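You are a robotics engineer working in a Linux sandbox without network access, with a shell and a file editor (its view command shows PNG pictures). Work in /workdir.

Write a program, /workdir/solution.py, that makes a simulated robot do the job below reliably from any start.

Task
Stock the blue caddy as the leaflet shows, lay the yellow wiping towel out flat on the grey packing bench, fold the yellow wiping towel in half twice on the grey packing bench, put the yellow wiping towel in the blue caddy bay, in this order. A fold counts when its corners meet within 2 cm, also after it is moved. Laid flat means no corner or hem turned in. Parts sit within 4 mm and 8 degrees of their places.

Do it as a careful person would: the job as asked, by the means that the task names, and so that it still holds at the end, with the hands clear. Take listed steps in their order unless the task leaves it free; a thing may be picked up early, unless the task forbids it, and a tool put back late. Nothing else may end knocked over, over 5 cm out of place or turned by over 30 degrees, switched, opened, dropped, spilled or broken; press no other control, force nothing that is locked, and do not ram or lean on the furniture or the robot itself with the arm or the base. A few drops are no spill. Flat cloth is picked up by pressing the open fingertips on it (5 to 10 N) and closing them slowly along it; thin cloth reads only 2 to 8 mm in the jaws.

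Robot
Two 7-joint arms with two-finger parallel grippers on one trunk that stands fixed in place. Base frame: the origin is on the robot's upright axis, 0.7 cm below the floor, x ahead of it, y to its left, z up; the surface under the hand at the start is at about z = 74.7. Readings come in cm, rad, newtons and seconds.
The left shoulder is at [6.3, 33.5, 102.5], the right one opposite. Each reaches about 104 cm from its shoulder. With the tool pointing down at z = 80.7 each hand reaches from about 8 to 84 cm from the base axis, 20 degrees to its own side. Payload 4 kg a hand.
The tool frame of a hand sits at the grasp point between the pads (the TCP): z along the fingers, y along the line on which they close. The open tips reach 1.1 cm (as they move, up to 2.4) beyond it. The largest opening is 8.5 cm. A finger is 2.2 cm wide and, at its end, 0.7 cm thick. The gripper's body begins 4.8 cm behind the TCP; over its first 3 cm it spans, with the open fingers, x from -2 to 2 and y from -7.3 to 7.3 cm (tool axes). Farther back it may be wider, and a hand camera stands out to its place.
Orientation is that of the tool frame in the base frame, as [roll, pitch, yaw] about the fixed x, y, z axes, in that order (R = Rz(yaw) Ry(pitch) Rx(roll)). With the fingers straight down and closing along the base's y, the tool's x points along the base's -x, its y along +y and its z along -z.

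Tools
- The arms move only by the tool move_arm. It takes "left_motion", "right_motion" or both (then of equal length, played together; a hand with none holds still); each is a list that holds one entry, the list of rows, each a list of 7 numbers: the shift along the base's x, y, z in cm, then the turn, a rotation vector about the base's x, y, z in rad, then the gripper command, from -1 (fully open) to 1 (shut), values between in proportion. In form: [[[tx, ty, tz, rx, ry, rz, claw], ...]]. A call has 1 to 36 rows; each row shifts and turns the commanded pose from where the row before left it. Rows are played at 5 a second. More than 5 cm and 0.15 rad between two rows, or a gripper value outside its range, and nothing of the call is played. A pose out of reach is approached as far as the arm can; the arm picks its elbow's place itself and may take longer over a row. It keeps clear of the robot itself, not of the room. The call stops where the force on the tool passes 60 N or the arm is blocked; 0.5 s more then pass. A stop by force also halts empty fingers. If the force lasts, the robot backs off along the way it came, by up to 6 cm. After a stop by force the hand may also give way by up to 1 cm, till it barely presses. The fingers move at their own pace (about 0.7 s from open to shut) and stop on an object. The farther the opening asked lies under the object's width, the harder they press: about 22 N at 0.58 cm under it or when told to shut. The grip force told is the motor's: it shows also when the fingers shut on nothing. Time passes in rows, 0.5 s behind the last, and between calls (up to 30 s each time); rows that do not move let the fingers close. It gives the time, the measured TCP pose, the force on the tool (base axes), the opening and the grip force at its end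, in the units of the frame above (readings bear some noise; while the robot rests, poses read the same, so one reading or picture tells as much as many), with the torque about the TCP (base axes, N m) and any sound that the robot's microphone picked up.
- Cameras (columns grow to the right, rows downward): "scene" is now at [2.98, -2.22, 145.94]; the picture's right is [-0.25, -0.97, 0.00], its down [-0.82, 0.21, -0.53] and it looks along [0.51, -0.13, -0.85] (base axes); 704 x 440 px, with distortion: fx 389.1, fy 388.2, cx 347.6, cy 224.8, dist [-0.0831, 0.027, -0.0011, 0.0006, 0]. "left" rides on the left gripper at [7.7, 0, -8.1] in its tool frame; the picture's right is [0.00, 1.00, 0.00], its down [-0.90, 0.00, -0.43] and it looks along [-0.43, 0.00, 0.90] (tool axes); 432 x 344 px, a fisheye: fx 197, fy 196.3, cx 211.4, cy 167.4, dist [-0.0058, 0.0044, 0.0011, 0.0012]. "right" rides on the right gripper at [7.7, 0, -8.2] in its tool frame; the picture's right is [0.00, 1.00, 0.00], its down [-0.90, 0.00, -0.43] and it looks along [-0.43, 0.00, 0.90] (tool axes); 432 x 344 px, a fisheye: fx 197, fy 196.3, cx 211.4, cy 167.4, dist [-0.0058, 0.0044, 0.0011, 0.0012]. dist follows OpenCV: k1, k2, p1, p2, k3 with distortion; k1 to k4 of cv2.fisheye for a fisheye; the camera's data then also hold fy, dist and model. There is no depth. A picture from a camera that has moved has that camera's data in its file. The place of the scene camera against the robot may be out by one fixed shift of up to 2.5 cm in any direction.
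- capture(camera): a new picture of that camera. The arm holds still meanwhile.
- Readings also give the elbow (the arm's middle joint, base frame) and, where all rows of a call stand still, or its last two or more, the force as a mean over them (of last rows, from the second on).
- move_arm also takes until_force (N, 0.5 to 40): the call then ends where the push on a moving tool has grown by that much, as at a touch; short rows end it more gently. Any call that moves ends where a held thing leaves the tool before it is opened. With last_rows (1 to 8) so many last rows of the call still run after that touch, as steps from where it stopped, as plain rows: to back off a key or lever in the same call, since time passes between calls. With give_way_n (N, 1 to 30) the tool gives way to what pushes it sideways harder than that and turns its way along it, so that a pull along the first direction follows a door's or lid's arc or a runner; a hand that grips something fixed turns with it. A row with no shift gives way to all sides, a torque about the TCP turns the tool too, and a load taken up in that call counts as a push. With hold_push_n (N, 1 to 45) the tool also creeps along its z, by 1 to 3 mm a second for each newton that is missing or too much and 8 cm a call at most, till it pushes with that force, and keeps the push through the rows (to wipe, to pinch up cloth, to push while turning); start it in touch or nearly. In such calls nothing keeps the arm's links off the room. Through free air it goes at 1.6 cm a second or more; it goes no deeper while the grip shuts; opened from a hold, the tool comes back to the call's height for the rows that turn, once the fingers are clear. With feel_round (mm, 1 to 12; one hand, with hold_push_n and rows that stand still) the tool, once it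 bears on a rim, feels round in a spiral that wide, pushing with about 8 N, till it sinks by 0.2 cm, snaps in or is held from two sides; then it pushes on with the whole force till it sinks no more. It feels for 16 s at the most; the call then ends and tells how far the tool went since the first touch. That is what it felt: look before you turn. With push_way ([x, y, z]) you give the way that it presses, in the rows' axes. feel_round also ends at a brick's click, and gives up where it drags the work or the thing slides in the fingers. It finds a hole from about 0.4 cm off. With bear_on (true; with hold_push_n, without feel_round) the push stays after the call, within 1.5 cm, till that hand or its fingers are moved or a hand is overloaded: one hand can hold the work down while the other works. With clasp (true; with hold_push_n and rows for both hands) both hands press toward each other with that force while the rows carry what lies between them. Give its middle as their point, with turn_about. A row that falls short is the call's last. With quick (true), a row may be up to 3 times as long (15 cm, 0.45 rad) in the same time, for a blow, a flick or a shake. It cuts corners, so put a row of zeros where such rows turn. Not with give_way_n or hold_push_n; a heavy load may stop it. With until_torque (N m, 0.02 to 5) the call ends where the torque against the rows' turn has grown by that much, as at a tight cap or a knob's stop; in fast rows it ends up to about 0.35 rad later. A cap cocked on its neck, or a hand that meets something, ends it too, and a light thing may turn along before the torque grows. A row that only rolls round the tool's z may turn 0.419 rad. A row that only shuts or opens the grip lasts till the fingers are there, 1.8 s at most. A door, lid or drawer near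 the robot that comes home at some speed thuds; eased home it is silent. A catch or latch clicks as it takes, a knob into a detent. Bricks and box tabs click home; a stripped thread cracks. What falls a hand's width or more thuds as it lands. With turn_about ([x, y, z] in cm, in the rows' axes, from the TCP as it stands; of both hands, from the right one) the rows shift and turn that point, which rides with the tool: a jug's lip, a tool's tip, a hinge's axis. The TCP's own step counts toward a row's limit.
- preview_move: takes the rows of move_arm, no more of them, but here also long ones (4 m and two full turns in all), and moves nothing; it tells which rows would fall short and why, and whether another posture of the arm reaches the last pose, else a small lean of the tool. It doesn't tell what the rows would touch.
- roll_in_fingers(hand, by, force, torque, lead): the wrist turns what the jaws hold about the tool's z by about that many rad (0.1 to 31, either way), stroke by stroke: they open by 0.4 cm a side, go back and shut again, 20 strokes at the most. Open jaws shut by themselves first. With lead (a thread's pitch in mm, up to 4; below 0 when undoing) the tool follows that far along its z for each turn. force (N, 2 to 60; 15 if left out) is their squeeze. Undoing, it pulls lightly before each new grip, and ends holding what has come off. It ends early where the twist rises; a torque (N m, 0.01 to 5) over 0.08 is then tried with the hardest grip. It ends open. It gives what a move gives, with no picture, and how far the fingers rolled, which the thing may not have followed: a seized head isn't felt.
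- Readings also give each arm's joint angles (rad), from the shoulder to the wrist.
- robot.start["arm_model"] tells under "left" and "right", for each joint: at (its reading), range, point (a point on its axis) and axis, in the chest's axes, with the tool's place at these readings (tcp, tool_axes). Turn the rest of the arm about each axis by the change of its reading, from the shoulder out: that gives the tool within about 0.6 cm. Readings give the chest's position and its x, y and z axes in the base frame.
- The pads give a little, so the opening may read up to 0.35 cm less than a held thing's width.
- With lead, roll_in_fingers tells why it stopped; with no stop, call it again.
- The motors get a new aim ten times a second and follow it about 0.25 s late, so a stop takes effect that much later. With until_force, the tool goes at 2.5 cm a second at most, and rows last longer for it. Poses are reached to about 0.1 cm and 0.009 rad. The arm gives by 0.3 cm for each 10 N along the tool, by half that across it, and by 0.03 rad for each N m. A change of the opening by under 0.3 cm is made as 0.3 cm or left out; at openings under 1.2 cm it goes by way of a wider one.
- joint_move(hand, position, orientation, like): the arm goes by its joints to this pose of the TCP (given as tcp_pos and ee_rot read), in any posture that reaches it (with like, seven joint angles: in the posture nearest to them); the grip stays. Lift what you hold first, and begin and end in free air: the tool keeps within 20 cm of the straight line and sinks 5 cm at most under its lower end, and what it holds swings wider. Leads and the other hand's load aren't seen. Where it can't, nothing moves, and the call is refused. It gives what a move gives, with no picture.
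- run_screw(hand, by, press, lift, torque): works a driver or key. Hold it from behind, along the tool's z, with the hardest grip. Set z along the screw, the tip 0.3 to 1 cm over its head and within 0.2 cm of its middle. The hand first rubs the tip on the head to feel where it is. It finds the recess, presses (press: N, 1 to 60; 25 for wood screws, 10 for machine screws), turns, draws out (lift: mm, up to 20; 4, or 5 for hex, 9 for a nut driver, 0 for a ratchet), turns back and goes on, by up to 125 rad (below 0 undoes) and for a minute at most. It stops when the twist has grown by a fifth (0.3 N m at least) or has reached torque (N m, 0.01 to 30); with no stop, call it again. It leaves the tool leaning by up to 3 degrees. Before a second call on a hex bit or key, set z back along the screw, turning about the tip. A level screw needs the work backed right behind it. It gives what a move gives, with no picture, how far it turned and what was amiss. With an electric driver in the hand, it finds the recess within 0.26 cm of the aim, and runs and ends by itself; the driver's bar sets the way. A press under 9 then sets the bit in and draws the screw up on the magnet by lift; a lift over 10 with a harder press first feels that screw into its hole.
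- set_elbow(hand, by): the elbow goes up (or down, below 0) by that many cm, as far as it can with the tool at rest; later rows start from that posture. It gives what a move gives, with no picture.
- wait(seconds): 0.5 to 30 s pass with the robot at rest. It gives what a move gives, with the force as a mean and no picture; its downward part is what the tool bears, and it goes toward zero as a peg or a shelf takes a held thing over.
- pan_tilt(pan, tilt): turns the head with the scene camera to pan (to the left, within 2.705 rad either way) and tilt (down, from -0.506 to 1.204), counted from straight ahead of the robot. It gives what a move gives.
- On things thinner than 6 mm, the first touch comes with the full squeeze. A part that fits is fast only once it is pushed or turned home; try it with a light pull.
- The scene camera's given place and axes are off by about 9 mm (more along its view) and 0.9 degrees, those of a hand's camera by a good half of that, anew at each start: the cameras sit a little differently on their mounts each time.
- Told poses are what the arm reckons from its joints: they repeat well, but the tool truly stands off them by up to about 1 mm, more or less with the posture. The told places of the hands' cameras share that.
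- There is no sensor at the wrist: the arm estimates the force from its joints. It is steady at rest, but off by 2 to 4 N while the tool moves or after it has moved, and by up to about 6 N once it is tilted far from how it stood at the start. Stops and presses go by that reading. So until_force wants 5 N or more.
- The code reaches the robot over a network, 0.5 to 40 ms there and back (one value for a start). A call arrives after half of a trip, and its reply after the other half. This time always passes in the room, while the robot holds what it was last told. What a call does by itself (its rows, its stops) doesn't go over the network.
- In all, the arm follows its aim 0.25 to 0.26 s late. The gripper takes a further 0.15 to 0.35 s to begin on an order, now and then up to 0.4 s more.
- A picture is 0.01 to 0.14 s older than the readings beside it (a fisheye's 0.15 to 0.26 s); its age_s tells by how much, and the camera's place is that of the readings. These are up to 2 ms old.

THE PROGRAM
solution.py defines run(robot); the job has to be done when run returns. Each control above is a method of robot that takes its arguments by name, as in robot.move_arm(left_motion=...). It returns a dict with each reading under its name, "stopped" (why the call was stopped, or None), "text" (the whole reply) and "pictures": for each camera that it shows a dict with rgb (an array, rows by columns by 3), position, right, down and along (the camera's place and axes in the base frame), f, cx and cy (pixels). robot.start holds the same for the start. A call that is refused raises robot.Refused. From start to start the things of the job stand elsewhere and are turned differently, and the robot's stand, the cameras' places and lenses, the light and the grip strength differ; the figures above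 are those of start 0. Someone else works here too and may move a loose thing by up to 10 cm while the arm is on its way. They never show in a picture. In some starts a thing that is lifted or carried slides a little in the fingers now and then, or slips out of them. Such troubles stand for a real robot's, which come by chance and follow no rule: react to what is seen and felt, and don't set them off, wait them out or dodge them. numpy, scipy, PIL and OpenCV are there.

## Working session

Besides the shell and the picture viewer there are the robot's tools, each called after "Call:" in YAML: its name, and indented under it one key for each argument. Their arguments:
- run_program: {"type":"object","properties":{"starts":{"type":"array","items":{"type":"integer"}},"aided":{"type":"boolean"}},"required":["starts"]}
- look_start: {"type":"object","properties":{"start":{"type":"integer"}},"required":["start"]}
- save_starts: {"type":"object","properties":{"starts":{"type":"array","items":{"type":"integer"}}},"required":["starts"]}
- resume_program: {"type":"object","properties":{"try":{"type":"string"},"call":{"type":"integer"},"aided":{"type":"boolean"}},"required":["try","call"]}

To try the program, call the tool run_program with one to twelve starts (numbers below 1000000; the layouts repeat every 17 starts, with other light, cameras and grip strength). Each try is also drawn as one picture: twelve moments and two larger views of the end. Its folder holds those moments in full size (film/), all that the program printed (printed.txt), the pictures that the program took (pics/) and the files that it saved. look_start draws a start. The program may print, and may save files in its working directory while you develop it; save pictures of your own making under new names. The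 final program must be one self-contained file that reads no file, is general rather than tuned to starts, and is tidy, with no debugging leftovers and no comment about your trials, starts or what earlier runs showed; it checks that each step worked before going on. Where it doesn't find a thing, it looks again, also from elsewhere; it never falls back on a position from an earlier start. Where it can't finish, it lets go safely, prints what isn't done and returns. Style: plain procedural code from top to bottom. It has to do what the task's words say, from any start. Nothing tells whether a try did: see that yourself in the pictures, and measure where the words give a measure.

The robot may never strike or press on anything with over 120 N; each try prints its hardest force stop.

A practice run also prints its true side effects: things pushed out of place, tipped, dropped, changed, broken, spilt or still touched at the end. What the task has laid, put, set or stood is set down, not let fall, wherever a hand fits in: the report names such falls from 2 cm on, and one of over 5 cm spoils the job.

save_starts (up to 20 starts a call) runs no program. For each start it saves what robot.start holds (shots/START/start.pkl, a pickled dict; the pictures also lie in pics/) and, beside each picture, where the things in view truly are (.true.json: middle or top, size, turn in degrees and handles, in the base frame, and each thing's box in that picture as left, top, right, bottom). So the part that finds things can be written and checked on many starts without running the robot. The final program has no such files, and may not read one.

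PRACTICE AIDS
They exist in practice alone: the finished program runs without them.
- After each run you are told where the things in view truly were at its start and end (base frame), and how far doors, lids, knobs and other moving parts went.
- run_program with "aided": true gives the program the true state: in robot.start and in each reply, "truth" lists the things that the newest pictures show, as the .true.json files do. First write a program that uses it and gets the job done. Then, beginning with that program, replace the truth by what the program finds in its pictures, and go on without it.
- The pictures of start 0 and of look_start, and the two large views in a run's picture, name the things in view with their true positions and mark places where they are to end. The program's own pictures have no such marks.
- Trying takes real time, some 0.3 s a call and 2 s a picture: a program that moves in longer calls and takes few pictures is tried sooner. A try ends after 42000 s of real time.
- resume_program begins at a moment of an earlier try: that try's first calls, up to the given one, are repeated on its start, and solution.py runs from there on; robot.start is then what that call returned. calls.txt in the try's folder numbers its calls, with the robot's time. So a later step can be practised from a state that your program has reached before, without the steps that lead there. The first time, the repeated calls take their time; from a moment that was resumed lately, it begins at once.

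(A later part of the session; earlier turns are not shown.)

```bash
cd /workdir && cat src/p7*.py src/p8a*.py
```

```text
# --------------------------------------------------------- seeing the towel

TOWEL, CELL = 33.6, 0.2


def flat_way(degrees):
    return yawed(np.radians(degrees))[:, 0]


def outlines(views, colour, height):
    """Outlines (anticlockwise, points CELL apart, largest first) of what has a colour in every view that sees it."""
    corner = vec(S["front"] - 10, -85, height)
    ground = corner + grid(np.arange(0, 80, CELL), np.arange(0, 110, CELL), [0])[:, :, 0]
    agreed, seen_at_all = np.ones(ground.shape[:2], np.float32), False
    for view in views:
        pixels = project(view, ground.astype(np.float32))
        seen = in_sight(view, pixels)
        agreed = np.where(seen, np.minimum(agreed, sample(colour_map(view, colour), pixels)), agreed)
        seen_at_all = seen_at_all | seen
    mask = (cv2.GaussianBlur(agreed * seen_at_all, (0, 0), 0.8) > 0.5).astype(np.uint8)
    found = []
    for contour in sorted(cv2.findContours(mask, cv2.RETR_EXTERNAL, cv2.CHAIN_APPROX_NONE)[0], key=cv2.contourArea):
        if cv2.contourArea(contour) * CELL ** 2 > 60:
            cells = cv2.approxPolyDP(contour, 0.7, True)[:, 0, ::-1]
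            points = corner + CELL * np.c_[cells, np.zeros(len(cells))][[*range(len(cells)), 0]]
            along = np.r_[0, np.cumsum(length(np.diff(points, axis=0)))]
            found.insert(0, np.transpose([np.interp(np.arange(0, along[-1], CELL), along, c) for c in points.T]))
    return found


def area(outline):
    return cv2.contourArea(outline[:, :2].astype(np.float32))


def corner_angles(outline, span):
    """At each point of an outline, the inner angle in degrees between the points span before and after."""
    ahead, behind = (np.roll(outline, -k * round(span / CELL), 0) - outline for k in (1, -1))
    return np.degrees(heading(behind.T) - heading(ahead.T)) % 360


def corners_of(outline):
    """The outline's tips as (how unlike a flat corner, place, way inward), the best first."""
    angles = np.array([corner_angles(outline, span) for span in (1.4, 2.6, 4.0)])
    mean, reach = angles.mean(0), round(3 / CELL)
    tips = (mean < 140) & (mean <= np.min([np.roll(mean, k) for k in range(-reach, reach + 1)], 0))
    inward = unit(unit(np.roll(outline, reach, 0) - outline) + unit(np.roll(outline, -reach, 0) - outline))
    unlike = np.abs(angles - [[100], [95], [93]]).mean(0)
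    return sorted([(unlike[k], outline[k] * [1, 1, 0], inward[k]) for k in np.flatnonzero(tips)], key=lambda c: c[0])


def four_corners(outline):
    """The corners (anticlockwise) of a roughly oblong outline, from the run of its sides near each."""
    box = np.c_[cv2.boxPoints(cv2.minAreaRect(outline[:, :2].astype(np.float32))), np.zeros(4)]
    corners = []
    for k, corner in enumerate(box):
        axes = unit([box[(k + 1) % 4] - corner, box[k - 1] - corner])
        local, lines = (outline - corner) @ axes.T, []
        for along, off in (local.T, local.T[::-1]):
            near = (along > off + 1.5) & (along < 10) & (off < 4)
            lines.append(np.polyfit(along[near], off[near], 1) if near.sum() > 15 else (0, 0))
        corners.append(corner + np.linalg.solve([[-lines[0][0], 1], [1, -lines[1][0]]], np.array(lines)[:, 1]) @ axes)
    return np.array(corners)


def named_corners(outline, degrees=0):
    """The near left, near right, far right and far left corner for someone who looks toward degrees."""
    corners = four_corners(outline)
    return np.roll(corners, -np.argmin((corners + np.roll(corners, -1, 0)) @ flat_way(degrees)), 0)


def views_of(middle):
    """Pictures of a place on the bench, by the left hand from above and by the head."""
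    for back, left, yaw in ((13, 2, 170), (10, 5, 155), (5, 5, 135)):
        views = tour([(middle[0] - back, middle[1] + left, 25, yaw, -15)])
        if views:
            break
    park("left")
    return views + [look("scene")]


def see_towel(middle):
    """The outline of the towel, which is expected round a place and as high as that."""
    for offset in ((0, 0, 0), (0, 18, 0), (15, 0, 0)):
        found = outlines(views_of(middle + offset), "towel", max(middle[2], 0.3))
        if found:
            S["towel"] = found[0]
            return found[0]
    raise Trouble("the towel is not to be seen")


def corner_view(corner, outward):
    """A close picture of a corner by the left hand, from above and a little from outside."""
    camera = corner + 3.0 * unit(outward)
    set_jaws(["left"], WIDEST)
    for aside in (0, -30, 30, -60, 60, -90, 90, -120, 120):
        yaw = np.degrees(heading(outward)) + aside
        views = tour([(*(camera - 7.7 * flat_way(yaw))[:2], 11, yaw + 180, 0)])
        if views:
            rise("left")
            return views[0]
    return views_of(corner)[0]


def layer_corners(view, corner, axes):
    """The layers' corners that show near the folded towel's open corner, from which its hems run along two axes.

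    They are the tips of its outline, and the innermost place from which two edges run like hems.
    """
    cell, hems = 0.05, []
    plane = corner + grid(*[np.arange(-3, 8, cell)] * 2) @ axes
    pixels = project(view, plane)
    hidden = ~in_sight(view, pixels)
    cloth = ((sample(colour_map(view, "towel"), pixels) > 0.5) | hidden).astype(np.uint8)
    for k, axis in enumerate(axes):
        edge = edge_strength(view, *project_edges(view, plane, axis)) * ~hidden * cv2.dilate(cloth, np.ones((7, 7)))
        edge = cv2.dilate(cv2.blur(np.moveaxis(edge, k, 0), (1, 9)), np.ones((1, 5)))
        hems.append(np.moveaxis(cv2.blur(edge, (1, 50), anchor=(0, 0)), 0, k))
    merit = np.minimum(np.minimum(*hems), 0.4) * (length(plane - corner) < 6.5) + 0.02 * plane @ axes.sum(0)
    cells = np.vstack(cv2.findContours(cloth, cv2.RETR_EXTERNAL, cv2.CHAIN_APPROX_NONE)[0] or [[[(0, 0)]]])[:, 0]
    outline = plane[cells[:, 1], cells[:, 0]]
    tips = (corner_angles(outline, 0.5 * CELL / cell) < 135) & (length(outline - corner) < 5)
    tips &= (cells.min(1) > 0) & ~hidden[cells[:, 1], cells[:, 0]]
    return np.vstack([outline[tips], plane.reshape(-1, 3)[merit.argmax()] - 0.25 * axes.sum(0)])


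def corner_gap(outline, degrees):
    """How far apart the corners of the folded towel are; they lie far left for someone who looks toward degrees."""
    near, _, right, corner = named_corners(outline, degrees) + (outline[0, 2] + 0.6) * UP
    axes = unit([near - corner, right - corner])
    corners = layer_corners(corner_view(corner, -axes.sum(0)), corner, axes)
    return length(corners[:, None] - corners).max()


def choose_site():
    """Find room for the open towel on the bench, right of the caddy and clear of other laundry."""
    views = views_of(vec(0, -30, 0))
    refit_caddy(views)
    caddy = on_caddy(grid(np.linspace(-1, 1, 12) * CADDY_HALF[0], [-CADDY_HALF[1]], [0]).reshape(-1, 3))
    heaps = [heap for heap in outlines(views, "blue", 0.3) if heap[:, 1].mean() < caddy[:, 1].min()]
    circles = [cv2.minEnclosingCircle(heap[:, :2].astype(np.float32)) for heap in heaps]
    S["heaps"] = [(vec(*middle, 0), radius - 1.5) for middle, radius in circles]
    S["laundry"] = others = np.vstack(heaps + [np.zeros((0, 3))])
    options = []
    for x in S["front"] + TOWEL / 2 + np.arange(2.5, 12):
        left = caddy[np.abs(caddy[:, 0] - x) < TOWEL / 2 + 2, 1].min()
        right = others[np.abs(others[:, 0] - x) < TOWEL / 2, 1].max(initial=left - TOWEL - 6)
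        options.append((min(left - right, TOWEL + 1) - 0.1 * x, x, min((left + right) / 2, left - TOWEL / 2 - 1.0)))
    S["site"] = vec(*max(options)[1:], 0)


# ------------------------------------------------------- handling the towel
# A track is a list of (point, axes) for a pinched place of the towel; the jaws
# close along the first of the axes.  A kind of pinch is the opening that it
# begins with, whether one finger stays put, whether it is to take the top layer
# alone, and by how many degrees the jaws may be askew.

NO_LAYER, ONE_LAYER = 0.15, 0.72
ASKEW = 0, 12, -12, 25, -25
AT_CORNER = 4.4, True, True, ASKEW
AT_HEM = 5.0, False, False, ASKEW
AT_MIDDLE = 5.0, False, False, (0,)
AT_END = 5.8, True, False, (0,)
STROKE = 8.0, True, False, ASKEW


def facing(degrees):
    return yawed(np.radians(degrees))


def track_poses(hand, grip, track):
    """Tool poses along a track; grip is the tool's orientation in the track's axes."""
    return [tip_pose(hand, point, axes @ grip) for point, axes in track]


def approach(track, kind):
    """A track, preceded by the way down of the open hand."""
    (point, axes), (width, one_sided) = track[0], kind[:2]
    return [(point - one_sided * width / 2 * axes[:, 0] + height * UP, axes) for height in (14, 0)] + track


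def follow(hand, track, kind, grip):
    """Where the arm is at each step if the hand pinches with a grip and follows a track; None if it cannot."""
    holding = hand in S["pinched"]
    if not holding:
        p, R = track_poses(hand, grip, approach(track, kind)[1:2])[0]
        x, y, _ = ((S["laundry"] - p - tip_reach(0.0) * R[:, 2]) @ yawed(heading(R[:, 1]))).T
        if abs(R[2, 1]) > 0.03 or np.any(beyond(np.abs(x) - kind[0] / 2, np.abs(y) - PAD) < 0.8):
            return None
    poses = track_poses(hand, grip, track[:1] * 2 + track if holding else approach(track, kind))
    poses += withdrawal(hand, *poses[-1])
    lifted = [(p + 1.2 * UP, R) for p, R in poses]
    if holding:
        q, ease = joint_angles(hand), path_ease(hand, joint_angles(hand), poses) + 0.5
    elif min(hand_room(lifted[:2], kind[0]), hand_room(lifted[2:], 2.5)) < 0.6:
        return None
    else:
        q, ease = best_posture(hand, poses)
    if ease < 0.5:
        return None
    balls = []
    for p, R in poses:
        solved = solve_arm(hand, q, p, R)
        q = q if solved is None else solved
        balls.append(arm_balls(hand, q))
    return balls


def plan_pinch(tracks, kind):
    """Grips with which the hands can follow tracks without meeting each other, or None; a hand that holds keeps its."""
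    options = itertools.product(kind[3], range(-48, 49, 8), (90, 270), sorted(tracks))
    options = sorted(options, key=lambda o: (2 * abs(o[0]) + abs(o[1])) * (2 if o[3] == "left" else 1))
    grips, found = [(hand, grip) for hand, grip in S["pinched"].items() if hand in tracks], []
    grips += [(hand, tool_down(skew + flip, lean)) for skew, lean, flip, hand in options if hand not in S["pinched"]]
    for hand, grip in grips:
        balls = follow(hand, tracks[hand], kind, grip)
        if balls is None:
            continue
        if len(tracks) == 1 and ball_room(balls[:3], other_arm(hand)) > 1:
            return {hand: grip}
        for other, other_grip, other_balls in found:
            if other != hand and ball_room(balls, other_balls) > 1.5:
                return {hand: grip, other: other_grip}
        found.append((hand, grip, balls))
    return None


def sweep(hands, push, width, one_sided):
    """Bear on the cloth with the fingertips and go slowly to an opening, in stages that renew the push."""
    for hand in hands:
        shift_hand(hand, -UP * pose(hand)[0][2], step=0.25, until_force=6)
    first, places = S["jaws"][hand], {hand: pose(hand)[0] for hand in hands}
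    stages = np.linspace(first, width, int(abs(width - first) / 1.9) + 2)
    for before, after in zip(stages, stages[1:]):
        paths, widths = {}, [before] * 3 + list(np.linspace(before, after, 5))
        for hand in hands:
            p, R = pose(hand)
            start, way = vec(*places[hand][:2], p[2]), one_sided * R @ S["pinched"][hand][0]
            paths[hand] = [(start + (first - was) / 2 * way, R, to) for was, to in zip(widths, widths[1:] + [after])]
        with contextlib.suppress(Slip):
            glide(paths, rest=1, hold_push_n=push, push_way=[0, 0, -1])
    command("move_arm", **{hand + "_motion": [[[0] * 6 + [1 - 2 * width / WIDEST]] * 2] for hand in hands})


def check_unmoved(hand):
    """Make sure, with a hand's camera, that the towel still lies where it was last seen."""
    view, outline = look(hand), S["towel"][::5]
    inward = np.cross(UP, unit(np.roll(outline, -1, 0) - np.roll(outline, 1, 0)))
    in_front = np.sum(inward * (outline - camera_pose(view)[0]), 1) > 0
    shifts = grid(np.arange(-10, 11), np.arange(-10, 11), [0]).reshape(-1, 1, 3)
    inside, seen = colour_at([view], outline + 1.2 * inward + shifts, "towel")
    outside, _ = colour_at([view], (outline - 1.5 * inward)[in_front] + shifts, "towel")
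    misses = (np.sum((seen > 0) & (inside < 0.3), 1) + np.sum(outside > 0.7, 1)) / (seen.sum(1) + 20)
    if misses[len(shifts) // 2] > misses.min() + 0.2:
        raise Trouble("the towel is no longer where it was")


def thin_out(hand):
    """Grip a pinched ridge higher and higher, till the layers inside it are left out."""
    p, R = pose(hand)
    for height in (1.4, 1.8, 2.15, 2.5):
        if opening(hand) > ONE_LAYER:
            with contextlib.suppress(Slip):
                glide({hand: [(*pose(hand), 2.0)] * 3 + [(p + height * UP, R)] * 2})
            set_jaws([hand], 0.0, 0.0)


def pinch(options, kind):
    """Pinch up the towel at the beginning of the first set of tracks that the hands can follow; returns that set."""
    for tracks in options:
        grips = plan_pinch(tracks, kind)
        if grips:
            break
    else:
        raise NoWay("the towel cannot be reached there")
    width, one_sided, top_alone, _ = kind
    hands = [hand for hand in tracks if hand not in S["pinched"]]
    poses = {hand: track_poses(hand, grips[hand], approach(tracks[hand], kind)) for hand in hands}
    set_jaws(hands, width)
    for hand in hands:
        travel(hand, poses[hand])
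    check_unmoved(hands[0])
    S["pinched"].update(grips)
    glide({hand: [(poses[hand][1][0] + 3.0 * UP, poses[hand][1][1])] for hand in hands}, step=3.0, rest=1)
    sweep(hands, 8, 0.0, one_sided)
    for hand in hands:
        if top_alone:
            thin_out(hand)
        if opening(hand) < NO_LAYER:
            raise Trouble(f"the {hand} hand did not get the towel")
    return tracks


def carry(tracks, first=0, last=None, step=2.0, rest=0):
    """Move the pinched places of the towel along a part of their tracks."""
    glide({hand: track_poses(hand, S["pinched"][hand], tracks[hand][first:last]) for hand in tracks}, step, rest)
    if any(opening(hand) < NO_LAYER for hand in tracks):
        raise Slip("the towel slipped out of the fingers")


def withdrawal(hand, p, R):
    """Poses on which a hand draws its fingers off the cloth and rises, bringing its jaws level."""
    level = turn(unit(np.cross(UP, R[:, 1])) * np.arctan2(R[2, 1], length(R[:2, 1]))) @ R
    return [(p - 3.5 * R[:, 2], R), tip_pose(hand, (p - 3.5 * R[:, 2]) * [1, 1, 0] + 17 * UP, level)]


def release(hands, width=4.0, smooth=False):
    """Let go of the towel; to smooth the pinched ridges out, the fingers bear on it while they open."""
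    if smooth:
        sweep(hands, 4.5, width, True)
    paths, rises = {}, {}
    for hand in hands:
        p, R = pose(hand)
        raised = p + UP * abs(R[2, 1]) * (width - opening(hand)) / 2
        back, up = withdrawal(hand, raised, R)
        paths[hand] = [(p, R, max(width / 2, S["jaws"][hand])), ((p + raised) / 2, R, width)] + [(raised, R)] * 3 + [back]
        rises[hand] = [up]
        del S["pinched"][hand]
    glide(paths, step=1.0)
    glide(rises)


def smooth_out(point, toward):
    """Pin the towel at a point with one finger of the left hand, and stroke it with the other toward a second point."""
    track = [(point, yawed(heading(point - toward)))]
    grips = plan_pinch({"left": track}, STROKE)
    if not grips:
        raise NoWay("the towel cannot be reached there")
    poses = track_poses("left", grips["left"], approach(track, STROKE))
    set_jaws(["left"], 1.3)
    travel("left", poses)
    S["pinched"].update(grips)
    glide({"left": [(poses[2][0] + 4.5 * UP, poses[2][1])]}, step=3.0, rest=1)
    release(["left"], STROKE[0], smooth=True)


def wipe(ends, stroke):
    """Let go at the ends of tracks and stroke on from there; the rear finger goes by (ahead, height, opening)."""
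    paths = {hand: [] for hand in ends}
    for hand, (end, axes) in ends.items():
        grip = S["pinched"].pop(hand)
        for ahead, height, width in stroke:
            p, R = tip_pose(hand, (end + (ahead + width / 2) * axes[:, 0]) * [1, 1, 0] + height * UP, axes @ grip)
            p += width / 2 * (R @ grip[0] - axes[:, 0]) + (tip_reach(0) - tip_reach(width)) * R[:, 2]
            paths[hand].append((p + 0.75 * abs(R[2, 1]) * UP, R, width))
    glide(paths, step=0.8, rest=1)
    glide({hand: withdrawal(hand, *pose(hand)) for hand in ends})


def put_down_towel():
    """After trouble: lay what the hands hold of the towel on the bench, and take them up."""
    with contextlib.suppress(Trouble):
        low = [hand for hand in S["pinched"] if opening(hand) < NO_LAYER or pose(hand)[0][2] < 7]
        if low:
            release(low, 5.0)
        for hand in HANDS:
            if hand not in S["pinched"]:
                park(hand)
    hands = list(S["pinched"])
    if hands:
        shift = (S["site"] - np.mean([pose(hand)[0] for hand in hands], 0)) * [1, 1, 0]
        with contextlib.suppress(Trouble):
            glide({hand: [tip_pose(hand, pose(hand)[0] * [1, 1, share] + shift + offset, pose(hand)[1])
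                          for share, offset in ((1, (8, 0, 0)), (0, (-10, 0, 4)))] for hand in hands}, step=2.0)
        release(hands)


def laying(end, axes, degrees, drop, drag, end_height=0.9):
    """A track that lays down cloth which hangs by drop, and drags it, so that it stretches from end toward degrees."""
    way = drop + drag
    return [(end + distance * flat_way(degrees) + max(height, end_height) * UP, axes) for distance, height in
            ((way + 1.5, drop + 3), (way, drop), (0.5 * way, 0.5 * drop), (0.17 * way, 0.12 * drop), (0, 0))]


def by_corner(place, inward, hem):
    """Where to pinch by a corner, sweeping along its hem to the left (1) or right (-1) of the way inward."""
    axes = yawed(heading(inward) + hem * np.pi / 4)
    return place + axes @ vec(AT_CORNER[0] + 1.2, -1.3 * hem, 0), axes
```

```bash
cd /workdir && cat src/p8b*.py src/p8c*.py src/p9*.py
```

```text
# ----------------------------------------------------- laying the towel out

def square_tracks(starts, side, drag):
    """Tracks that lift the towel by a left and a right corner and lay it out with these near (side -1) or far (1)."""
    tracks, across = {}, unit((starts[0][0] - starts[1][0]) * [1, 1, 0])
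    twist = wrapped(np.pi / 2 - heading(across))
    for hand, (point, axes), sign in zip(HANDS, starts, (1, -1)):
        corner = TOWEL / 2 * vec(side, sign, 0)
        end, end_axes = by_corner(S["site"] + corner, -corner, side * sign)
        offset = 0.97 * (end - S["site"])[1] * across
        tracks[hand] = [(point, axes), (point + 14 * UP, axes)]
        tracks[hand] += [(S["site"] + yawed(share * twist) @ offset + height * TOWEL * UP,
                          turn(share * turn_of(end_axes @ axes.T)) @ axes) for share, height in ((0.1, 0.9), (0.55, 1.05))]
        tracks[hand] += laying(end, end_axes, 90 + 90 * side, TOWEL - 2, drag)
    return tracks


def straight_run(outline, first, way):
    """How far an outline goes on straight from one of its points, forward (1) or backward (-1)."""
    points = np.roll(outline, -first, 0)[::way][round(1.5 / CELL):round(TOWEL / CELL)]
    off = np.cross(unit(points[round(4 / CELL)] - points[0]), points - points[0])[:, 2]
    return 1.5 + CELL * np.argmax(np.r_[np.abs(off) > 0.3 + 0.08 * length(points - points[0]), True])


def trail(tips):
    """Hang the towel from a tip by the right hand and trail it over the bench; returns the hand's track from there."""
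    anchor, options = vec(S["front"] + 5, S["site"][1] - 22, 0), []
    onward = [(anchor + [18, 2, 31], facing(80))] + laying(anchor, facing(80), 0, 26, 4, 2.0)
    finish = square_tracks([(anchor + [20, 15, 0], facing(225)), onward[-1]], 1, 2)["right"]
    for (_, place, inward), yaw, hem in itertools.product(tips[:3], (45, 135, 225), (-1, 1)):
        point, axes = by_corner(place, inward, hem)
        options.append({"right": [(point, axes), (point + 12 * UP, axes), (S["site"] + [10, 3, 36], facing(yaw))]
                        + laying(anchor + [0, 4, 0], facing(yaw), 43, 40, 1, 8.0) + onward + finish})
    tracks = pinch(options, AT_CORNER)
    carry(tracks, 1, 4, step=3.0, rest=4)
    carry(tracks, 4, 8)
    return tracks["right"][7:14]


def unfurl(right):
    """Open the towel that the right hand has trailed, going on along that hand's track.

    Trailed by a corner, the towel shows the opposite one.  Held by the first and by the hem beside
    the opposite one, it hangs in two unequal halves; laid down so, a neighbour of the first corner
    sticks out alone.  By these two it is laid out.
    """
    outline, options = see_towel(S["site"] + [8, 3, 0]) * [1, 1, 0], []
    tail = np.argmax(length(outline - right[0][0]))
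    for run, way in sorted(((straight_run(outline, tail, way), way) for way in (1, -1)), reverse=True):
        steps = np.rint((np.clip(run - 3.5, 5, 9) * way + vec(-2, 0, 2)) / CELL).astype(int)
        before, hem, after = outline[(tail + steps) % len(outline)]
        axes = yawed(heading(after - before))
        line = hem + 1.4 * axes[:, 1] - right[0][0]
        span, turned = vec(0, length(line) - 1.5, 0), yawed(np.pi / 2 - heading(line)) @ axes
        options.append({"left": [(right[0][0] + line, axes)] + [(p + span, turned) for p, _ in right[1:]]})
    tracks = {"right": right, **pinch(options, AT_HEM)}
    carry(tracks, 1, 3, rest=4)
    carry(tracks, 3)
    release(["left"])

    tips, options = [tip for tip in corners_of(see_towel(S["site"])) if 20 < length(tip[1] - right[-1][0]) < TOWEL + 2], []
    for (_, place, inward), hem, drag in itertools.product(tips, (1, -1), (6, 2)):
        if place[0] > right[-1][0][0] + 12:
            options.append(square_tracks([by_corner(place, inward, hem), right[-1]], 1, drag))
    lay_square(options)


def lay_square(options):
    """Lift the towel by two neighbouring corners and lay it out, dragging it so that nothing stays tucked under."""
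    tracks = pinch(options, AT_CORNER)
    carry(tracks, 1, 5, rest=4)
    carry(tracks, 5)
    release(HANDS, AT_CORNER[0] + 0.6, smooth=True)


def neighbours(tips):
    """Pairs of tips (anticlockwise) that look like the ends of one hem, the best first."""
    pairs = []
    for first, second in itertools.permutations(tips, 2):
        hem = second[1] - first[1]
        askew = np.degrees(np.abs(wrapped(vec(heading(first[2]), heading(second[2]) - np.pi / 2) - heading(hem) - np.pi / 4)))
        if TOWEL - 11 < length(hem) < TOWEL + 1.5 and askew.max() < 35 and max(first[0], second[0]) < 25:
            pairs.append((first[0] + second[0] + 0.5 * askew.sum() + 2 * abs(length(hem) - TOWEL), first, second))
    return [pair[1:] for pair in sorted(pairs, key=lambda pair: pair[0])]


def spread(pairs):
    """Lay the towel out anew by one of some pairs of corners, keeping the same face up."""
    options = []
    for pair, (side, drags) in itertools.product(pairs[:3], ((1, (6, 2)), (-1, (12, 4)))):
        starts = [by_corner(*corner[1:], side * sign) for corner, sign in zip(pair[::-side], (1, -1))]
        if unit(starts[0][0] - starts[1][0])[1] > -0.3:
            options += [square_tracks(starts, side, drag) for drag in drags]
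    lay_square(options)


def turn_over(starts, kind):
    """Pick the towel up at the first of some places that a hand can reach, and lay it down afresh."""
    options = [{hand: [(point + height * UP, axes) for height in (0, 30)] + [(S["site"] + 36 * UP, axes)]
                + laying(S["site"] - [11, 0, 0], axes, 10, 28, 0, 3.0)}
               for (point, axes), hand in itertools.product(starts, HANDS)]
    tracks = pinch(options, kind)
    carry(tracks, 1)
    release(list(tracks))


def edge_places(outline, first):
    """Places to pinch all round an outline, beginning at a share of it."""
    places = []
    for share in first + 0.382 * np.arange(12):
        before, edge, after = outline[(int(share * len(outline)) + np.array([-10, 0, 10])) % len(outline)] * [1, 1, 0]
        axes = yawed(heading(after - before))
        places.append((edge + 2 * axes[:, 1], axes))
    return places


def is_flat(outline):
    """Whether an outline is that of the whole towel, with no corner or hem turned in."""
    corners = four_corners(outline)
    sides = length(corners - np.roll(corners, 1, 0))
    missing = length(outline[:, None, :2] - corners[:, :2]).min(0)
    return area(outline) > 0.94 * TOWEL ** 2 and np.abs(sides - TOWEL).max() < 1.6 and missing.max() < 1.0


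def lay_out():
    """Work on the towel till it lies flat; returns its outline then."""
    spreads = 0
    for count in range(14):
        park("right")
        outline = see_towel(S["site"])
        if is_flat(outline):
            return outline
        tips = corners_of(outline)
        try:
            with contextlib.suppress(NoWay):
                if spreads < (4 if area(outline) > 0.8 * TOWEL ** 2 else 1):
                    spreads += 1
                    spread(neighbours(tips))
                    continue
            spreads = 0
            try:
                right = trail(tips)
            except NoWay:
                turn_over(edge_places(outline, 0.3 * count), AT_HEM)
            else:
                unfurl(right)
        except Trouble as trouble:
            print(f"towel: {trouble}; looking again")
            put_down_towel()
    raise Trouble("the towel does not come to lie flat")


# -------------------------------------------------------- folding the towel

GREATEST_GAP, GOOD_GAP = 2.0, 1.4
FOLDED_HEIGHT = 1.4


def crease_tracks(ends, end, side, tip):
    """Tracks that lift the towel by the left and right end of a crease and lay it down doubled, open to the left.

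    On the way it turns to the left (side 1) or right (-1).  Pinching a little askew sets the upper
    half forward by half of what it gains as the inner one in the next fold.
    """
    start, yaw, end_yaw = np.mean(ends, 0), np.degrees(heading(ends[0] - ends[1])) - 90, 90 * side
    yaw, drop, tracks = end_yaw + (yaw - end_yaw + 180) % 360 - 180, 14.0, {}
    for hand, sign in zip(HANDS, (1, -1)):
        offset = vec(0, sign * (length(ends[0] - ends[1]) / 2 - 1.6), 0)
        lay = laying(end + facing(end_yaw) @ offset, facing(end_yaw), 90, drop, 5, 1.4)
        lift = (yaw, 10, 0), (yaw, 0, drop + 5), ((yaw + end_yaw) / 2, 0, drop + 6)
        tracks[hand] = [(start + facing(turned) @ offset + height * UP, facing(turned + askew))
                        for turned, askew, height in lift]
        tracks[hand] += [(lay[0][0] + 2 * UP, lay[0][1])]
        tracks[hand] += [(point, axes @ turn([0, -side * tip * share, 0]))
                         for (point, axes), share in zip(lay, (0, 0, 0.3, 0.9, 1))]
    return tracks


def fold_first(outline):
    """Fold the flat towel so that it lies lengthwise before the robot."""
    corners, options = four_corners(outline), []
    middles = (corners + np.roll(corners, 1, 0)) / 2
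    for k, side, tip in itertools.product(range(4), (1, -1), (0.6, 0.3, 0.0)):
        ends = middles[[k, k - 2]]
        ahead = np.cross(unit(ends[0] - ends[1]), UP)
        turning = abs(wrapped(side * np.pi / 2 - heading(ahead)))
        if turning < 2.4 and ahead[0] > -0.7:
            tracks = crease_tracks(ends + 0.2 * side * ahead, S["site"] - [0, 7, 0], side, tip)
            options.append((turning - 0.1 * side - tip, tracks))
    tracks = pinch([tracks for _, tracks in sorted(options, key=lambda option: option[0])], AT_MIDDLE)
    carry(tracks, 1, 5, step=1.6, rest=5)
    carry(tracks, 5, step=1.3)
    release(HANDS)


def fold_second(outline):
    """Lay the near end of the doubled towel on its far end, and wipe down the hem that this turns back."""
    near_left, near_right, far_right, far_left = named_corners(outline)
    axes, tracks = yawed(heading(far_left + far_right - near_left - near_right)), {}
    for hand, near, far, inset in (("left", near_left, far_left, -2.3), ("right", near_right, far_right, 2.3)):
        start, end = near + axes @ vec(6.0, inset, 0), far + axes @ vec(-6.1, inset, 0)
        tracks[hand] = [(start + share * (end - start) + height * UP, axes)
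                        for share, height in ((0, 0), (0.12, 5), (0.45, 9.5), (0.75, 7), (1, 2.5), (1.35, 2.5))]
    carry(pinch([tracks], AT_END), 1, -1, step=1.3)
    wipe({hand: track[-2] for hand, track in tracks.items()},
         [(0, 2.5, 2), (-1, 2.7, 4)] + [(-3.5, 3.2, 7)] * 4 + [(4.5, 3.0, 7)])


def stow(outline):
    """Draw the folded towel by its last crease over the caddy's rim; hung up, its layers would shift.

    It follows the hand like a trailer, turning about a place near its other end.
    """
    left, right = named_corners(outline)[:2]
    axes, trailer = yawed(heading(right - left) + np.pi / 2), 12.0
    point = (left + right) / 2 + 3.4 * axes[:, 0]
    pivot, lined_up = point + trailer * axes[:, 0], on_caddy([BAY_MIDDLE, -CADDY_HALF[1] - 21, 0])
    first, last = heading(axes[:, 0]), S["caddy"][2] - np.pi / 2
    towing = heading(pivot - lined_up + 3 * axes[:, 0])
    track = [(point, axes)]
    for about, yaws in ((pivot, (first, towing)), (lined_up, np.linspace(towing, last, 5))):
        track += [(about - trailer * yawed(yaw)[:, 0] + 2.2 * UP, yawed(yaw)) for yaw in yaws]
    over_rim = (-16, 6.5, 0.6), (-11, 7, 0.7), (-5, 6.5, 0.8), (1, 4.5, 1), (7.2, 2.8, 1), (6.8, 2.6, 0)
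    options = [{"left": track + [(on_caddy([BAY_MIDDLE, y, z]), yawed(last) @ turn([0, tip * share, 0]))
                                 for y, z, share in over_rim]} for tip in (0.6, 0.3, 0.0)]
    carry(pinch(options, AT_END), 1, step=1.4)
    release(["left"], 3.4)


def is_folded(outline, times):
    """Whether an outline is that of the towel folded in half once, lengthwise, or twice."""
    corners = named_corners(outline)
    sides, due = length(corners - np.roll(corners, 1, 0)), TOWEL / vec(times, 2, times, 2)
    return np.abs(sides - due).max() < 2.0 and abs(area(outline) / due[0] / due[1] - 0.98) < 0.11


def in_bay(outline):
    x, y, _ = own_axes(outline, S["caddy"]).T
    return max(x.max() - INSERT_FRONT, -x.min() - CADDY_HALF[0], np.abs(y).max() - CADDY_HALF[1]) < 0.3


def neaten(outline, degrees):
    """Stroke rucks out of the folded towel's top layer while its corners are apart; returns how far they then are."""
    near_left, _, far_right, far_left = named_corners(outline, degrees)
    along, across = unit(far_left - near_left), unit(far_right - far_left)
    gap = corner_gap(outline, degrees)
    for _ in range(2):
        if gap > GOOD_GAP:
            for pin in (near_left + 2.2 * along + 4 * across, far_left - 11.5 * along + 3.2 * across):
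                with contextlib.suppress(NoWay):
                    smooth_out(pin, far_left + 2 * across)
            gap = corner_gap(outline, degrees)
    return gap


def attempt(step, outline, fits):
    """Do a step with the towel; after trouble it is tried again while the towel's outline still fits it."""
    for _ in range(4):
        try:
            step(outline)
            break
        except Trouble as trouble:
            print(f"towel: {trouble}; looking again")
            put_down_towel()
            outline = see_towel(outline.mean(0))
            if not fits(outline):
                break
    park("right")


def fold_and_stow(outline, strict):
    """Fold the flat towel and put it in the bay; returns what is amiss, if anything, and where its corners are."""
    attempt(fold_first, outline, is_flat)
    outline = see_towel(S["site"] + 0.6 * UP)
    if not is_folded(outline, 1):
        return "its first fold is not even", outline, 0
    attempt(fold_second, outline, lambda seen: is_folded(seen, 1))
    outline = see_towel(S["site"] + [TOWEL / 4, 0, FOLDED_HEIGHT])
    if not is_folded(outline, 2) or neaten(outline, 0) > GREATEST_GAP and strict:
        return "its second fold is not even", outline, 0
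    attempt(stow, outline, lambda seen: is_folded(seen, 2) and not in_bay(seen))
    outline = see_towel(on_caddy([BAY_MIDDLE, 0, CADDY_FLOOR + FOLDED_HEIGHT]))
    if not in_bay(outline):
        return "it does not lie in the bay", outline, -90
    if not is_folded(outline, 2) or neaten(outline, -90) > GREATEST_GAP:
        return "its corners do not meet in the bay", outline, -90
    return None, outline, -90


def unfold(outline, degrees):
    """Hang the folded towel up by its top corner, far left for someone who looks toward degrees, and lay it down."""
    near, _, right, corner = named_corners(outline, degrees)
    inward = unit(near - corner) + unit(right - corner)
    starts = [by_corner(corner + depth * inward, inward, hem) for depth in (0.8, 1.8) for hem in (-1, 1)]
    turn_over(starts + edge_places(outline, 0), AT_CORNER)


def do_towel():
    """Lay the towel out, fold it and stow it, beginning anew if the result is not good."""
    for tries_left in (3, 2, 1, 0):
        amiss, outline, degrees = fold_and_stow(lay_out(), strict=tries_left > 0)
        if not amiss:
            return
        if not tries_left:
            raise Trouble(f"the towel is not in order: {amiss}")
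        print(f"towel: {amiss}; beginning anew")
        attempt(lambda seen: unfold(seen, degrees), outline, lambda seen: is_folded(seen, 2))


# ------------------------------------------------------------------ the job

def begin(robot):
    S.clear()
    S.update(robot=robot, reading=robot.start, origin=vec(0, 0, NOMINAL_BENCH_HEIGHT), axes=np.eye(3),
             mount={camera: np.zeros(6) for camera in HANDS + ("scene",)}, jaws={hand: WIDEST for hand in HANDS},
             caddy=np.zeros(3), stand=None, parts={}, stocked=[], hold=None, clouds={},
             wall=999.0, front=-999.0, back=999.0, heaps=[], laundry=np.zeros((0, 3)), pinched={},
             arms={hand: {key: np.array(value, float) for key, value in robot.start["arm_model"][hand].items()}
                   for hand in HANDS})


def find_bearings():
    """Fix the bench frame and the cameras' mounts; this is begun anew if the caddy is moved meanwhile."""
    find_caddy()
    park("right")
    for _ in range(3):
        if measure_frame():
            park("left")
            if aim_head():
                return
        rise("left")
    raise Trouble("the caddy cannot be measured")


def stock_caddy():
    survey()
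    for name in HOLES:
        if not stock_part(name):
            raise Trouble(f"the {name} could not be brought into its hole")


def run(robot):
    begin(robot)
    try:
        find_bearings()
        stock_caddy()
        choose_site()
        do_towel()
        print("The caddy is stocked, and the towel lies folded in its bay.")
    except Trouble as trouble:
        undone = [f"stocking the {name}" for name in HOLES if name not in S["stocked"]]
        print(f"Stopped, as {trouble}.  Not done: {', '.join(undone + ['folding and stowing the towel'])}.")
    with contextlib.suppress(Trouble):
        if S["stand"] is not None:
            put_down_towel()
```

```bash
cd /workdir && cat dev/traces.py dev/harness.py dev/off.py dev/d2.py dev/lg.sh
```

```text
for _n,_a in (('search_part',1),('measure_frame',0),('aim_head',0),('pick_up',1),('insert',1),('is_seated',1),('transfer',1)): _trace(_n,_a)
for _n in ('stock_part','survey'): _trace(_n,1,True)
_rc=refit_caddy
def refit_caddy(v):
    r=_rc(v); log(' = caddy',r,S['caddy']); return r
_mb=measure_bench
def measure_bench(v): _mb(v); log('BENCH',S['wall'],S['front'],S['back'],S['stand'])
_fp=fit_part
def fit_part(*a,**k): _D['fit']=r=_fp(*a,**k); return r
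_ch=check_hold
def check_hold(name):
    hold=S['hold']; r=_ch(name); p,R=pose('left'); t=true_part(name); f=_D['fit']
    log('HOLD',name[:5],r,'dfoot',f[0]-p-R@hold[0],'dax',(f[1]-R@hold[1])[:2],'s',f[2],*(['T',t[0]-p-R@(hold[0]+hold[1]*part_height(name)/2),t[1]] if t else []),'w',opening('left'),'pic',_D['pic']-1); return r
_is=is_seated
def is_seated(name):
    _D['fit']=None; r=_is(name); t=true_part(name); f=_D['fit']
    if f: log('SEAT',name[:5],r,f[0]-seat(name),f[1][:2],f[2],*(['T',t[0]-seat(name)-UP*part_height(name)/2,t[1]] if t else []))
    return r
def mark(): pass
def tw(tag=''):
    t={t['name']:t for t in _D.get('last_truth') or []}.get('yellow wiping towel')
    if t:
        c=to_bench(t['own_corners']); d=length((c[:,None]-c)[...,:2]); g=d.max() if d.max()<20 else min(max(d[0,1],d[2,3]),max(d[0,3],d[1,2]))
        log('TW',tag,_D['pic'],' '.join('(%.1f %.1f %.1f)'%tuple(q) for q in c),'open',t['lies_open'],'top %.1f'%(t['top_z']-S['origin'][2]),'GAP %.1f'%g if g<8 and tag=='see' else '')
_carry=carry
def carry(*a,**k):
    _carry(*a,**k)
    if _D.get('film'): look('scene'); tw('carry')
_st=see_towel
def see_towel(*a,**k): r=_st(*a,**k); tw('see'); log('QUAD',area(r),' '.join('(%.1f %.1f)'%tuple(q[:2]) for q in four_corners(r))); return r
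for _n in ('mark','trail','spread','turn_over','fold_first','fold_second','stow'): _trace(_n,0,True)
_trace('plan_pinch',0)
_pinch=pinch
def pinch(*a,**k):
    try: return _pinch(*a,**k)
    finally:
        if _D.get('film'):
            for h in S['pinched']: look(h)
            tw('pinch')
def tc():
    look('scene'); tw('tc'); return np.array([to_bench(q)*[1,1,0] for q in _D['truth']['yellow wiping towel']['own_corners']])
def prep(robot):
    begin(robot); find_caddy(); park("right"); measure_frame(); park("left"); aim_head()
    S.update(wall=32.6,front=-20.4,back=39.2,stand=vec(-.5,21.2,0),stocked=list(HOLES),parts={n:(seat(n),UP) for n in HOLES})
    choose_site(); log('SITE',S['site'],S['heaps'])
_co=corners_of
def corners_of(o): r=_co(o); log('TIPS',' '.join('%.0f(%.0f %.0f %.0f°)'%(a,*p[:2],np.degrees(heading(w))) for a,p,w in r)); return r
_sw=sweep
def sweep(hands,push,width,*a):
    _sw(hands,push,width,*a)
    if not width: log('RES pinch',*[x for h in hands for x in (h[0],opening(h))])
def res(tag,yaw=0):
    if 'yellow wiping towel' not in _D['truth']: return
    c=to_bench(_D['truth']['yellow wiping towel']['own_corners'])
    if tag=='f1':
        i=np.argsort(c[:,0]); n,f=i[:2],i[2:]
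        hems=[(a,b) for a in f for b in n if (a-b)%2]
        if len(hems)!=2: log('RES f1 ??',c); _D['order']=[0,1,2,3]; return
        lo,up=sorted(hems,key=lambda h:c[h[0],2]+c[h[1],2]); _D['order']=[lo[0],up[0],up[1],lo[1]]; c=c[_D['order']]
        log('RES f1 far (%.1f %.1f) near (%.1f %.1f)'%(*(c[1]-c[0])[:2],*(c[2]-c[3])[:2]))
    else:
        c=c[_D['order']]@facing(yaw); log('RES',tag,*[a+'('+' '.join('%.1f'%v for v in (c[1:,k]-c[0,k] if k<2 else c[3:,2]))+')' for k,a in enumerate('xyz')],'GAP %.1f'%length((c[:,None]-c)[...,:2]).max())
_isf=is_folded
def is_folded(o,times):
    r=_isf(o,times)
    if times==1 and r: res('f1')
    if not r: log('RES notfolded',times)
    return r
_cg=corner_gap
def corner_gap(o,deg):
    r=_cg(o,deg); log('CLOSE',_D['pic'])
    if 'order' in _D and 'yellow wiping towel' in _D['truth']: res('%s%d est%.1f'%('B' if deg else 'b',_D['pic'],r),deg)
    else: log('RES est%.1f'%r)
    return r
for _n in ('unfold','do_towel'): _trace(_n,0,True)
def pop():
    import fcntl
    with open('/workdir/dev/queue.txt','r+') as f:
        fcntl.flock(f,fcntl.LOCK_EX); L=f.read().strip().split('\n'); f.seek(0); f.truncate(); f.write('\n'.join(L[1:]))
    log('RES',L[0]); return L[0]

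# ===== development harness (not part of the final program) =====
import pickle as _pk, time as _time, os as _os, copy as _copy, traceback as _tb, builtins as _bi, json as _json
np.set_printoptions(precision=2,suppress=True,linewidth=200)
_D={'n':0,'pic':0,'truth':{}}
_NAMES={'hydrometer':'bulb hydrometer','water bottle':'top-up water bottle','grease tub':'terminal grease tub','soda bottle':'soda wash bottle','minus adapter':'minus post adapter','plus adapter':'plus post adapter','fuse tube':'spare fuse tube','brush':'terminal brush'}
def _fmt(a):
    if isinstance(a,(float,np.floating)): return f'{a:.2f}'
    if isinstance(a,(tuple,list)): return '('+' '.join(_fmt(b) for b in a)+')'
    if isinstance(a,dict): return 'view%s'%a.get('n') if 'rgb' in a else '{'+' '.join(f'{k}:{_fmt(v)}' for k,v in a.items())+'}'
    if isinstance(a,np.ndarray) and a.shape==(3,3): return 'R(%.0f,%.0f,%.0f)'%(np.degrees(heading(a[:,1]))-90,np.degrees(np.arctan2(a[2,0]*-1,-a[2,2])),np.degrees(np.arcsin(a[2,1].clip(-1,1))))
    if isinstance(a,np.ndarray) and a.size>16: return 'arr%s'%(a.shape,)
    if callable(a): return a.__name__
    return ' '.join(str(a).split())
def log(*a):
    if 'f' not in _D: _D['f']=open('log.txt','w')
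    _bi.print(*[_fmt(x) for x in a],file=_D['f'],flush=True)
def print(*a): log('PRINT',*a); _bi.print(*a)
def _state(): return _copy.deepcopy({k:v for k,v in S.items() if k not in('robot','clouds')})
def true_part(name):
    t=_D['truth'].get(_NAMES[name])
    return None if t is None else (to_bench(t['centre']),t['tilt'],t['yaw'])
class _Robot:
    def __init__(s,r): s.r=r; s.start=r.start; s.Refused=r.Refused
    def __getattr__(s,name):
        def f(**k):
            _D['n']+=1
            if _D['n']>_D.get('limit',1150) or _time.time()-_D.setdefault('t0',_time.time())>_D.get('real',7800): raise RuntimeError('dev limit')
            try: r=getattr(s.r,name)(**k)
            except s.Refused as e: log('!! REFUSED',_D['n'],name,str(e)); raise
            if name=='capture':
                _D['truth'].update({t['name']:t for t in r.get('truth') or []}); _D['last_truth']=r.get('truth'); return r
            hands=[h for h in HANDS if h+'_motion' in k or k.get('hand')==h]
            old=S['reading']; S['reading']=r
            log('   #%d'%_D['n'],name[:5],'t%.0f'%r['time_s'],*[x for h in hands for x in (h[0],*pose(h),'F',np.round(r[h+'_wrist_force']).astype(int),'w',opening(h),'q3',joint_angles(h)[2],'ey',to_bench(r[h+'_elbow'])[1])],{a:b for a,b in k.items() if a.startswith(('until','hold','feel','give'))} or '')
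            S['reading']=old
            x=[l for l in r['text'].split('\n') if not l.startswith(('time_s','left_','right_','chest','head pan','taken','left joints allow','right joints allow','stops so far')) and 'as was asked' not in l]
            if x: log('!! NOTE',_D['n'],' | '.join(x))
            return r
        return f
_make_view=make_view
def make_view(camera,picture):
    _D['pic']+=1; v=_make_view(camera,picture); v['n']=_D['pic']
    p=dict(picture); p['rgb']=cv2.imencode('.png',p['rgb'])[1]
    _pk.dump((camera,p,_state(),_D.get('last_truth')),open('v%03d.pkl'%_D['pic'],'wb')); log('   #%d pic'%_D['n'],_D['pic'],camera)
    return v
def _trace(name,args=9,mark=False):
    if name not in globals(): return
    g=globals()[name]
    def f(*a,**k):
        t=_time.process_time()
        if mark:
            log('>>',name,*a[:args],'at call',_D['n']); _pk.dump(_state(),open('ck%d.pkl'%_D['n'],'wb'))
        try: r=g(*a,**k)
        except Trouble as e: log('!! TROUBLE in',name,str(e)); raise
        log(' =',name,*a[:args],'->',r,'[%.1fs]'%(_time.process_time()-t)); return r
    f.__name__=name; globals()[name]=f
exec(open('/workdir/dev/traces.py').read())
_run=globals().get('dev_run') or run
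def run(robot):
    try: _run(_Robot(robot))
    except Exception as e: log('!! CRASH',_tb.format_exc()[-900:]); _bi.print('CRASH',repr(e)[:100])
def resume(robot,folder,call):
    S.clear(); S.update(_pk.load(open(f'/workdir/runs/{folder}/ck{call}.pkl','rb')),robot=robot,clouds={}); _D['n']=call
    if 'left_tcp_pos' in robot.start: S['reading']=robot.start
# offline helpers: load the solution's parts and old exploration pictures
import sys,glob,pickle,os,time,json
sys.path[:0]=['/workdir','/workdir/dev']
exec(compile(''.join(open(f).read() for f in sorted(glob.glob('/workdir/src/p*.py'))),'/workdir/build.py','exec'))
open('/workdir/build.py','w').write(''.join(open(f).read() for f in sorted(glob.glob('/workdir/src/p*.py'))))
from mont import mont
from tab import truth as start_truth
np.set_printoptions(precision=2,suppress=True,linewidth=170)
def true_frame(st):
    c=start_truth(st)['blue call-out caddy']
    S.update(origin=vec(*c['centre'][:2],c['foot_top_z'][0]),axes=yawed(np.radians(c['yaw']+90)),mount={k:np.zeros(6) for k in ('left','right','scene')})
def old_view(f):
    p=pickle.load(open(f,'rb')); r={}
    for h in HANDS:
        r[h+'_tcp_pos']=p['tool'][h][0]; r[h+'_ee_rot']=Rotation.from_matrix(p['tool'][h][1]).as_euler('xyz'); r[h+'_grip_width']=p['width'][h]
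    S['reading']=r
    return make_view(p['cam'],p)
def bgr(view,k=1,mask=True):
    im=np.clip(view['rgb'][:,:,::-1]*150,0,255).astype('u1')
    im=cv2.resize(im,None,fx=k,fy=k,interpolation=cv2.INTER_CUBIC)
    if mask: cv2.drawContours(im,cv2.findContours(cv2.resize(view['clear'].astype('u1'),None,fx=k,fy=k,interpolation=0),cv2.RETR_LIST,2)[0],-1,(0,160,0),1)
    return im
def dots(im,px,k=1,c=(255,0,255),r=0):
    for u in np.reshape(px,(-1,2)):
        if np.abs(u).max()<5000: cv2.circle(im,tuple(np.round((u+.5)*k-.5).astype(int).tolist()),r,c,-1)
NAMES={'hydrometer':'bulb hydrometer','water bottle':'top-up water bottle','grease tub':'terminal grease tub','soda bottle':'soda wash bottle','minus adapter':'minus post adapter','plus adapter':'plus post adapter','fuse tube':'spare fuse tube','brush':'terminal brush'}
def cal_frame(st):
    true_frame(st); y=pickle.load(open('/workdir/dev/cal.pkl','rb'))[st]
    S['origin']=S['origin']+S['axes']@y[:3]; S['axes']=S['axes']@yawed(y[3]); S['mount']['left']=y[4:]
def true_feet(st):
    T=start_truth(st); return {n:to_bench([*T[m]['centre'][:2],T[m]['foot_top_z'][0]]) for n,m in NAMES.items()}
class Fake:
    def __init__(s,st): s.start=pickle.load(open(f'/workdir/shots/{st}/start.pkl','rb'))
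    def capture(s,camera): return s.start
def rundir(r): return glob.glob('/workdir/runs/'+r+'*')[0] if not os.path.isdir('/workdir/runs/'+r) else '/workdir/runs/'+r
def load(r,n,state=True):
    cam,p,st,tr=pickle.load(open(rundir(r)+'/v%03d.pkl'%n,'rb')); p['rgb']=cv2.imdecode(p['rgb'],1)
    keep=dict(S); S.update(st); S.setdefault('clouds',{}); v=make_view(cam,p); v['n']=n; v['truth']={t['name']:t for t in tr or []}; v['raw']=p['rgb']
    if not state: S.update(keep)
    return v
def staged(st):
    "state of a start with the caddy stocked and both hands parked"
    begin(Fake(st)); true_frame(st); S['reading']=dict(S['reading'])
    S.update(wall=32.6,front=-20.4,back=39.2,stand=vec(-.5,21.2,0),stocked=list(HOLES),site=vec(-1.6,-29.3,0),heaps=[(vec(4,-60.8,0),13.3)])
    S['parts']={n:(seat(n),UP) for n in HOLES}; S['laundry']=np.load('/workdir/dev/laundry.npy'); S['site']=vec(-1.1,-29,0)
    for h,p in (('left',(vec(-6,10,30),tool_down(150))),('right',(to_bench([48,-42,S['origin'][2]+34]),S['axes'].T@tool_down(170)))):
        S['reading'][h+'_joint angles']=best_posture(h,[p])[0]
def RR(a): return '(%.0f,%.0f)'%((np.degrees(heading(a[:,1]))-90)%360,np.degrees(np.arctan2(-a[2,0],-a[2,2])))
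def dev_run(robot):
    begin(robot); find_caddy(); park("right"); measure_frame(); park("left"); aim_head(); survey()
    for name in HOLES: stock_part(name)
    park("left"); look("scene")
#!/bin/bash
# dev/lg.sh RUN FROM TO : compact log between calls
awk -v a=$2 -v b=$3 '{if(match($0,/#[0-9]+/)) n=substr($0,RSTART+1,RLENGTH-1)+0} n>=a&&n<=b' /workdir/runs/$1*/log.txt | grep -v ' pic [0-9]* [lrs]' | sed 's/move_ //; s/ ey [-0-9.]*//g; s/  */ /g; s/\[ /[/g; s/\b0\././g; s/{until_force:/U/; s/{hold_push_n:/H/; s/; the commanded pose.*//' | cut -c1-${W:-170}
```

```bash
cd /workdir && grep -l "left the tool" runs/*/log.txt | wc -l; for f in $(grep -l "left the tool" runs/*/log.txt); do awk -v f=$f '/>> stock_part/{p=$3" "$4} />> (trail|spread|fold|stow|turn)/{p=""} /left the tool/{ if(p!="") print f, p, substr($0,1,160)}' $f; done; ls runs | tail -14; ls runs/058*100*/ | grep -v '^v[0-9]\|^ck' 
```

```text
26
runs/011_start11/log.txt plus adapter !! NOTE 171 stopped in row 6 (left hand): the held thing left the tool; the commanded pose is now the measured one
runs/011_start11/log.txt plus adapter !! TROUBLE in transfer a move was stopped: stopped in row 6 (left hand): the held thing left the tool; the commanded pose is now the measured one
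runs/011_start11/log.txt plus adapter PRINT plus adapter: a move was stopped: stopped in row 6 (left hand): the held thing left the tool; the commanded pose is now the measured one; looking again
runs/058_start100/log.txt grease tub !! NOTE 103 heard: thud | stopped in row 9 (left hand): the held thing left the tool; the commanded pose is now the measured one
runs/058_start101/log.txt fuse tube !! NOTE 199 stopped in row 13 (left hand): the held thing left the tool; the commanded pose is now the measured one
runs/058_start103/log.txt grease tub !! NOTE 102 stopped in row 7 (left hand): the held thing left the tool; the commanded pose is now the measured one
056_start19
057_start19
058_start100
058_start101
058_start103
058_start104
058_start106
058_start107
058_start108
058_start110
058_start111
058_start112
058_start114
058_start115
calls.txt
film
film.png
log.txt
pics
printed.txt
solution.py
```

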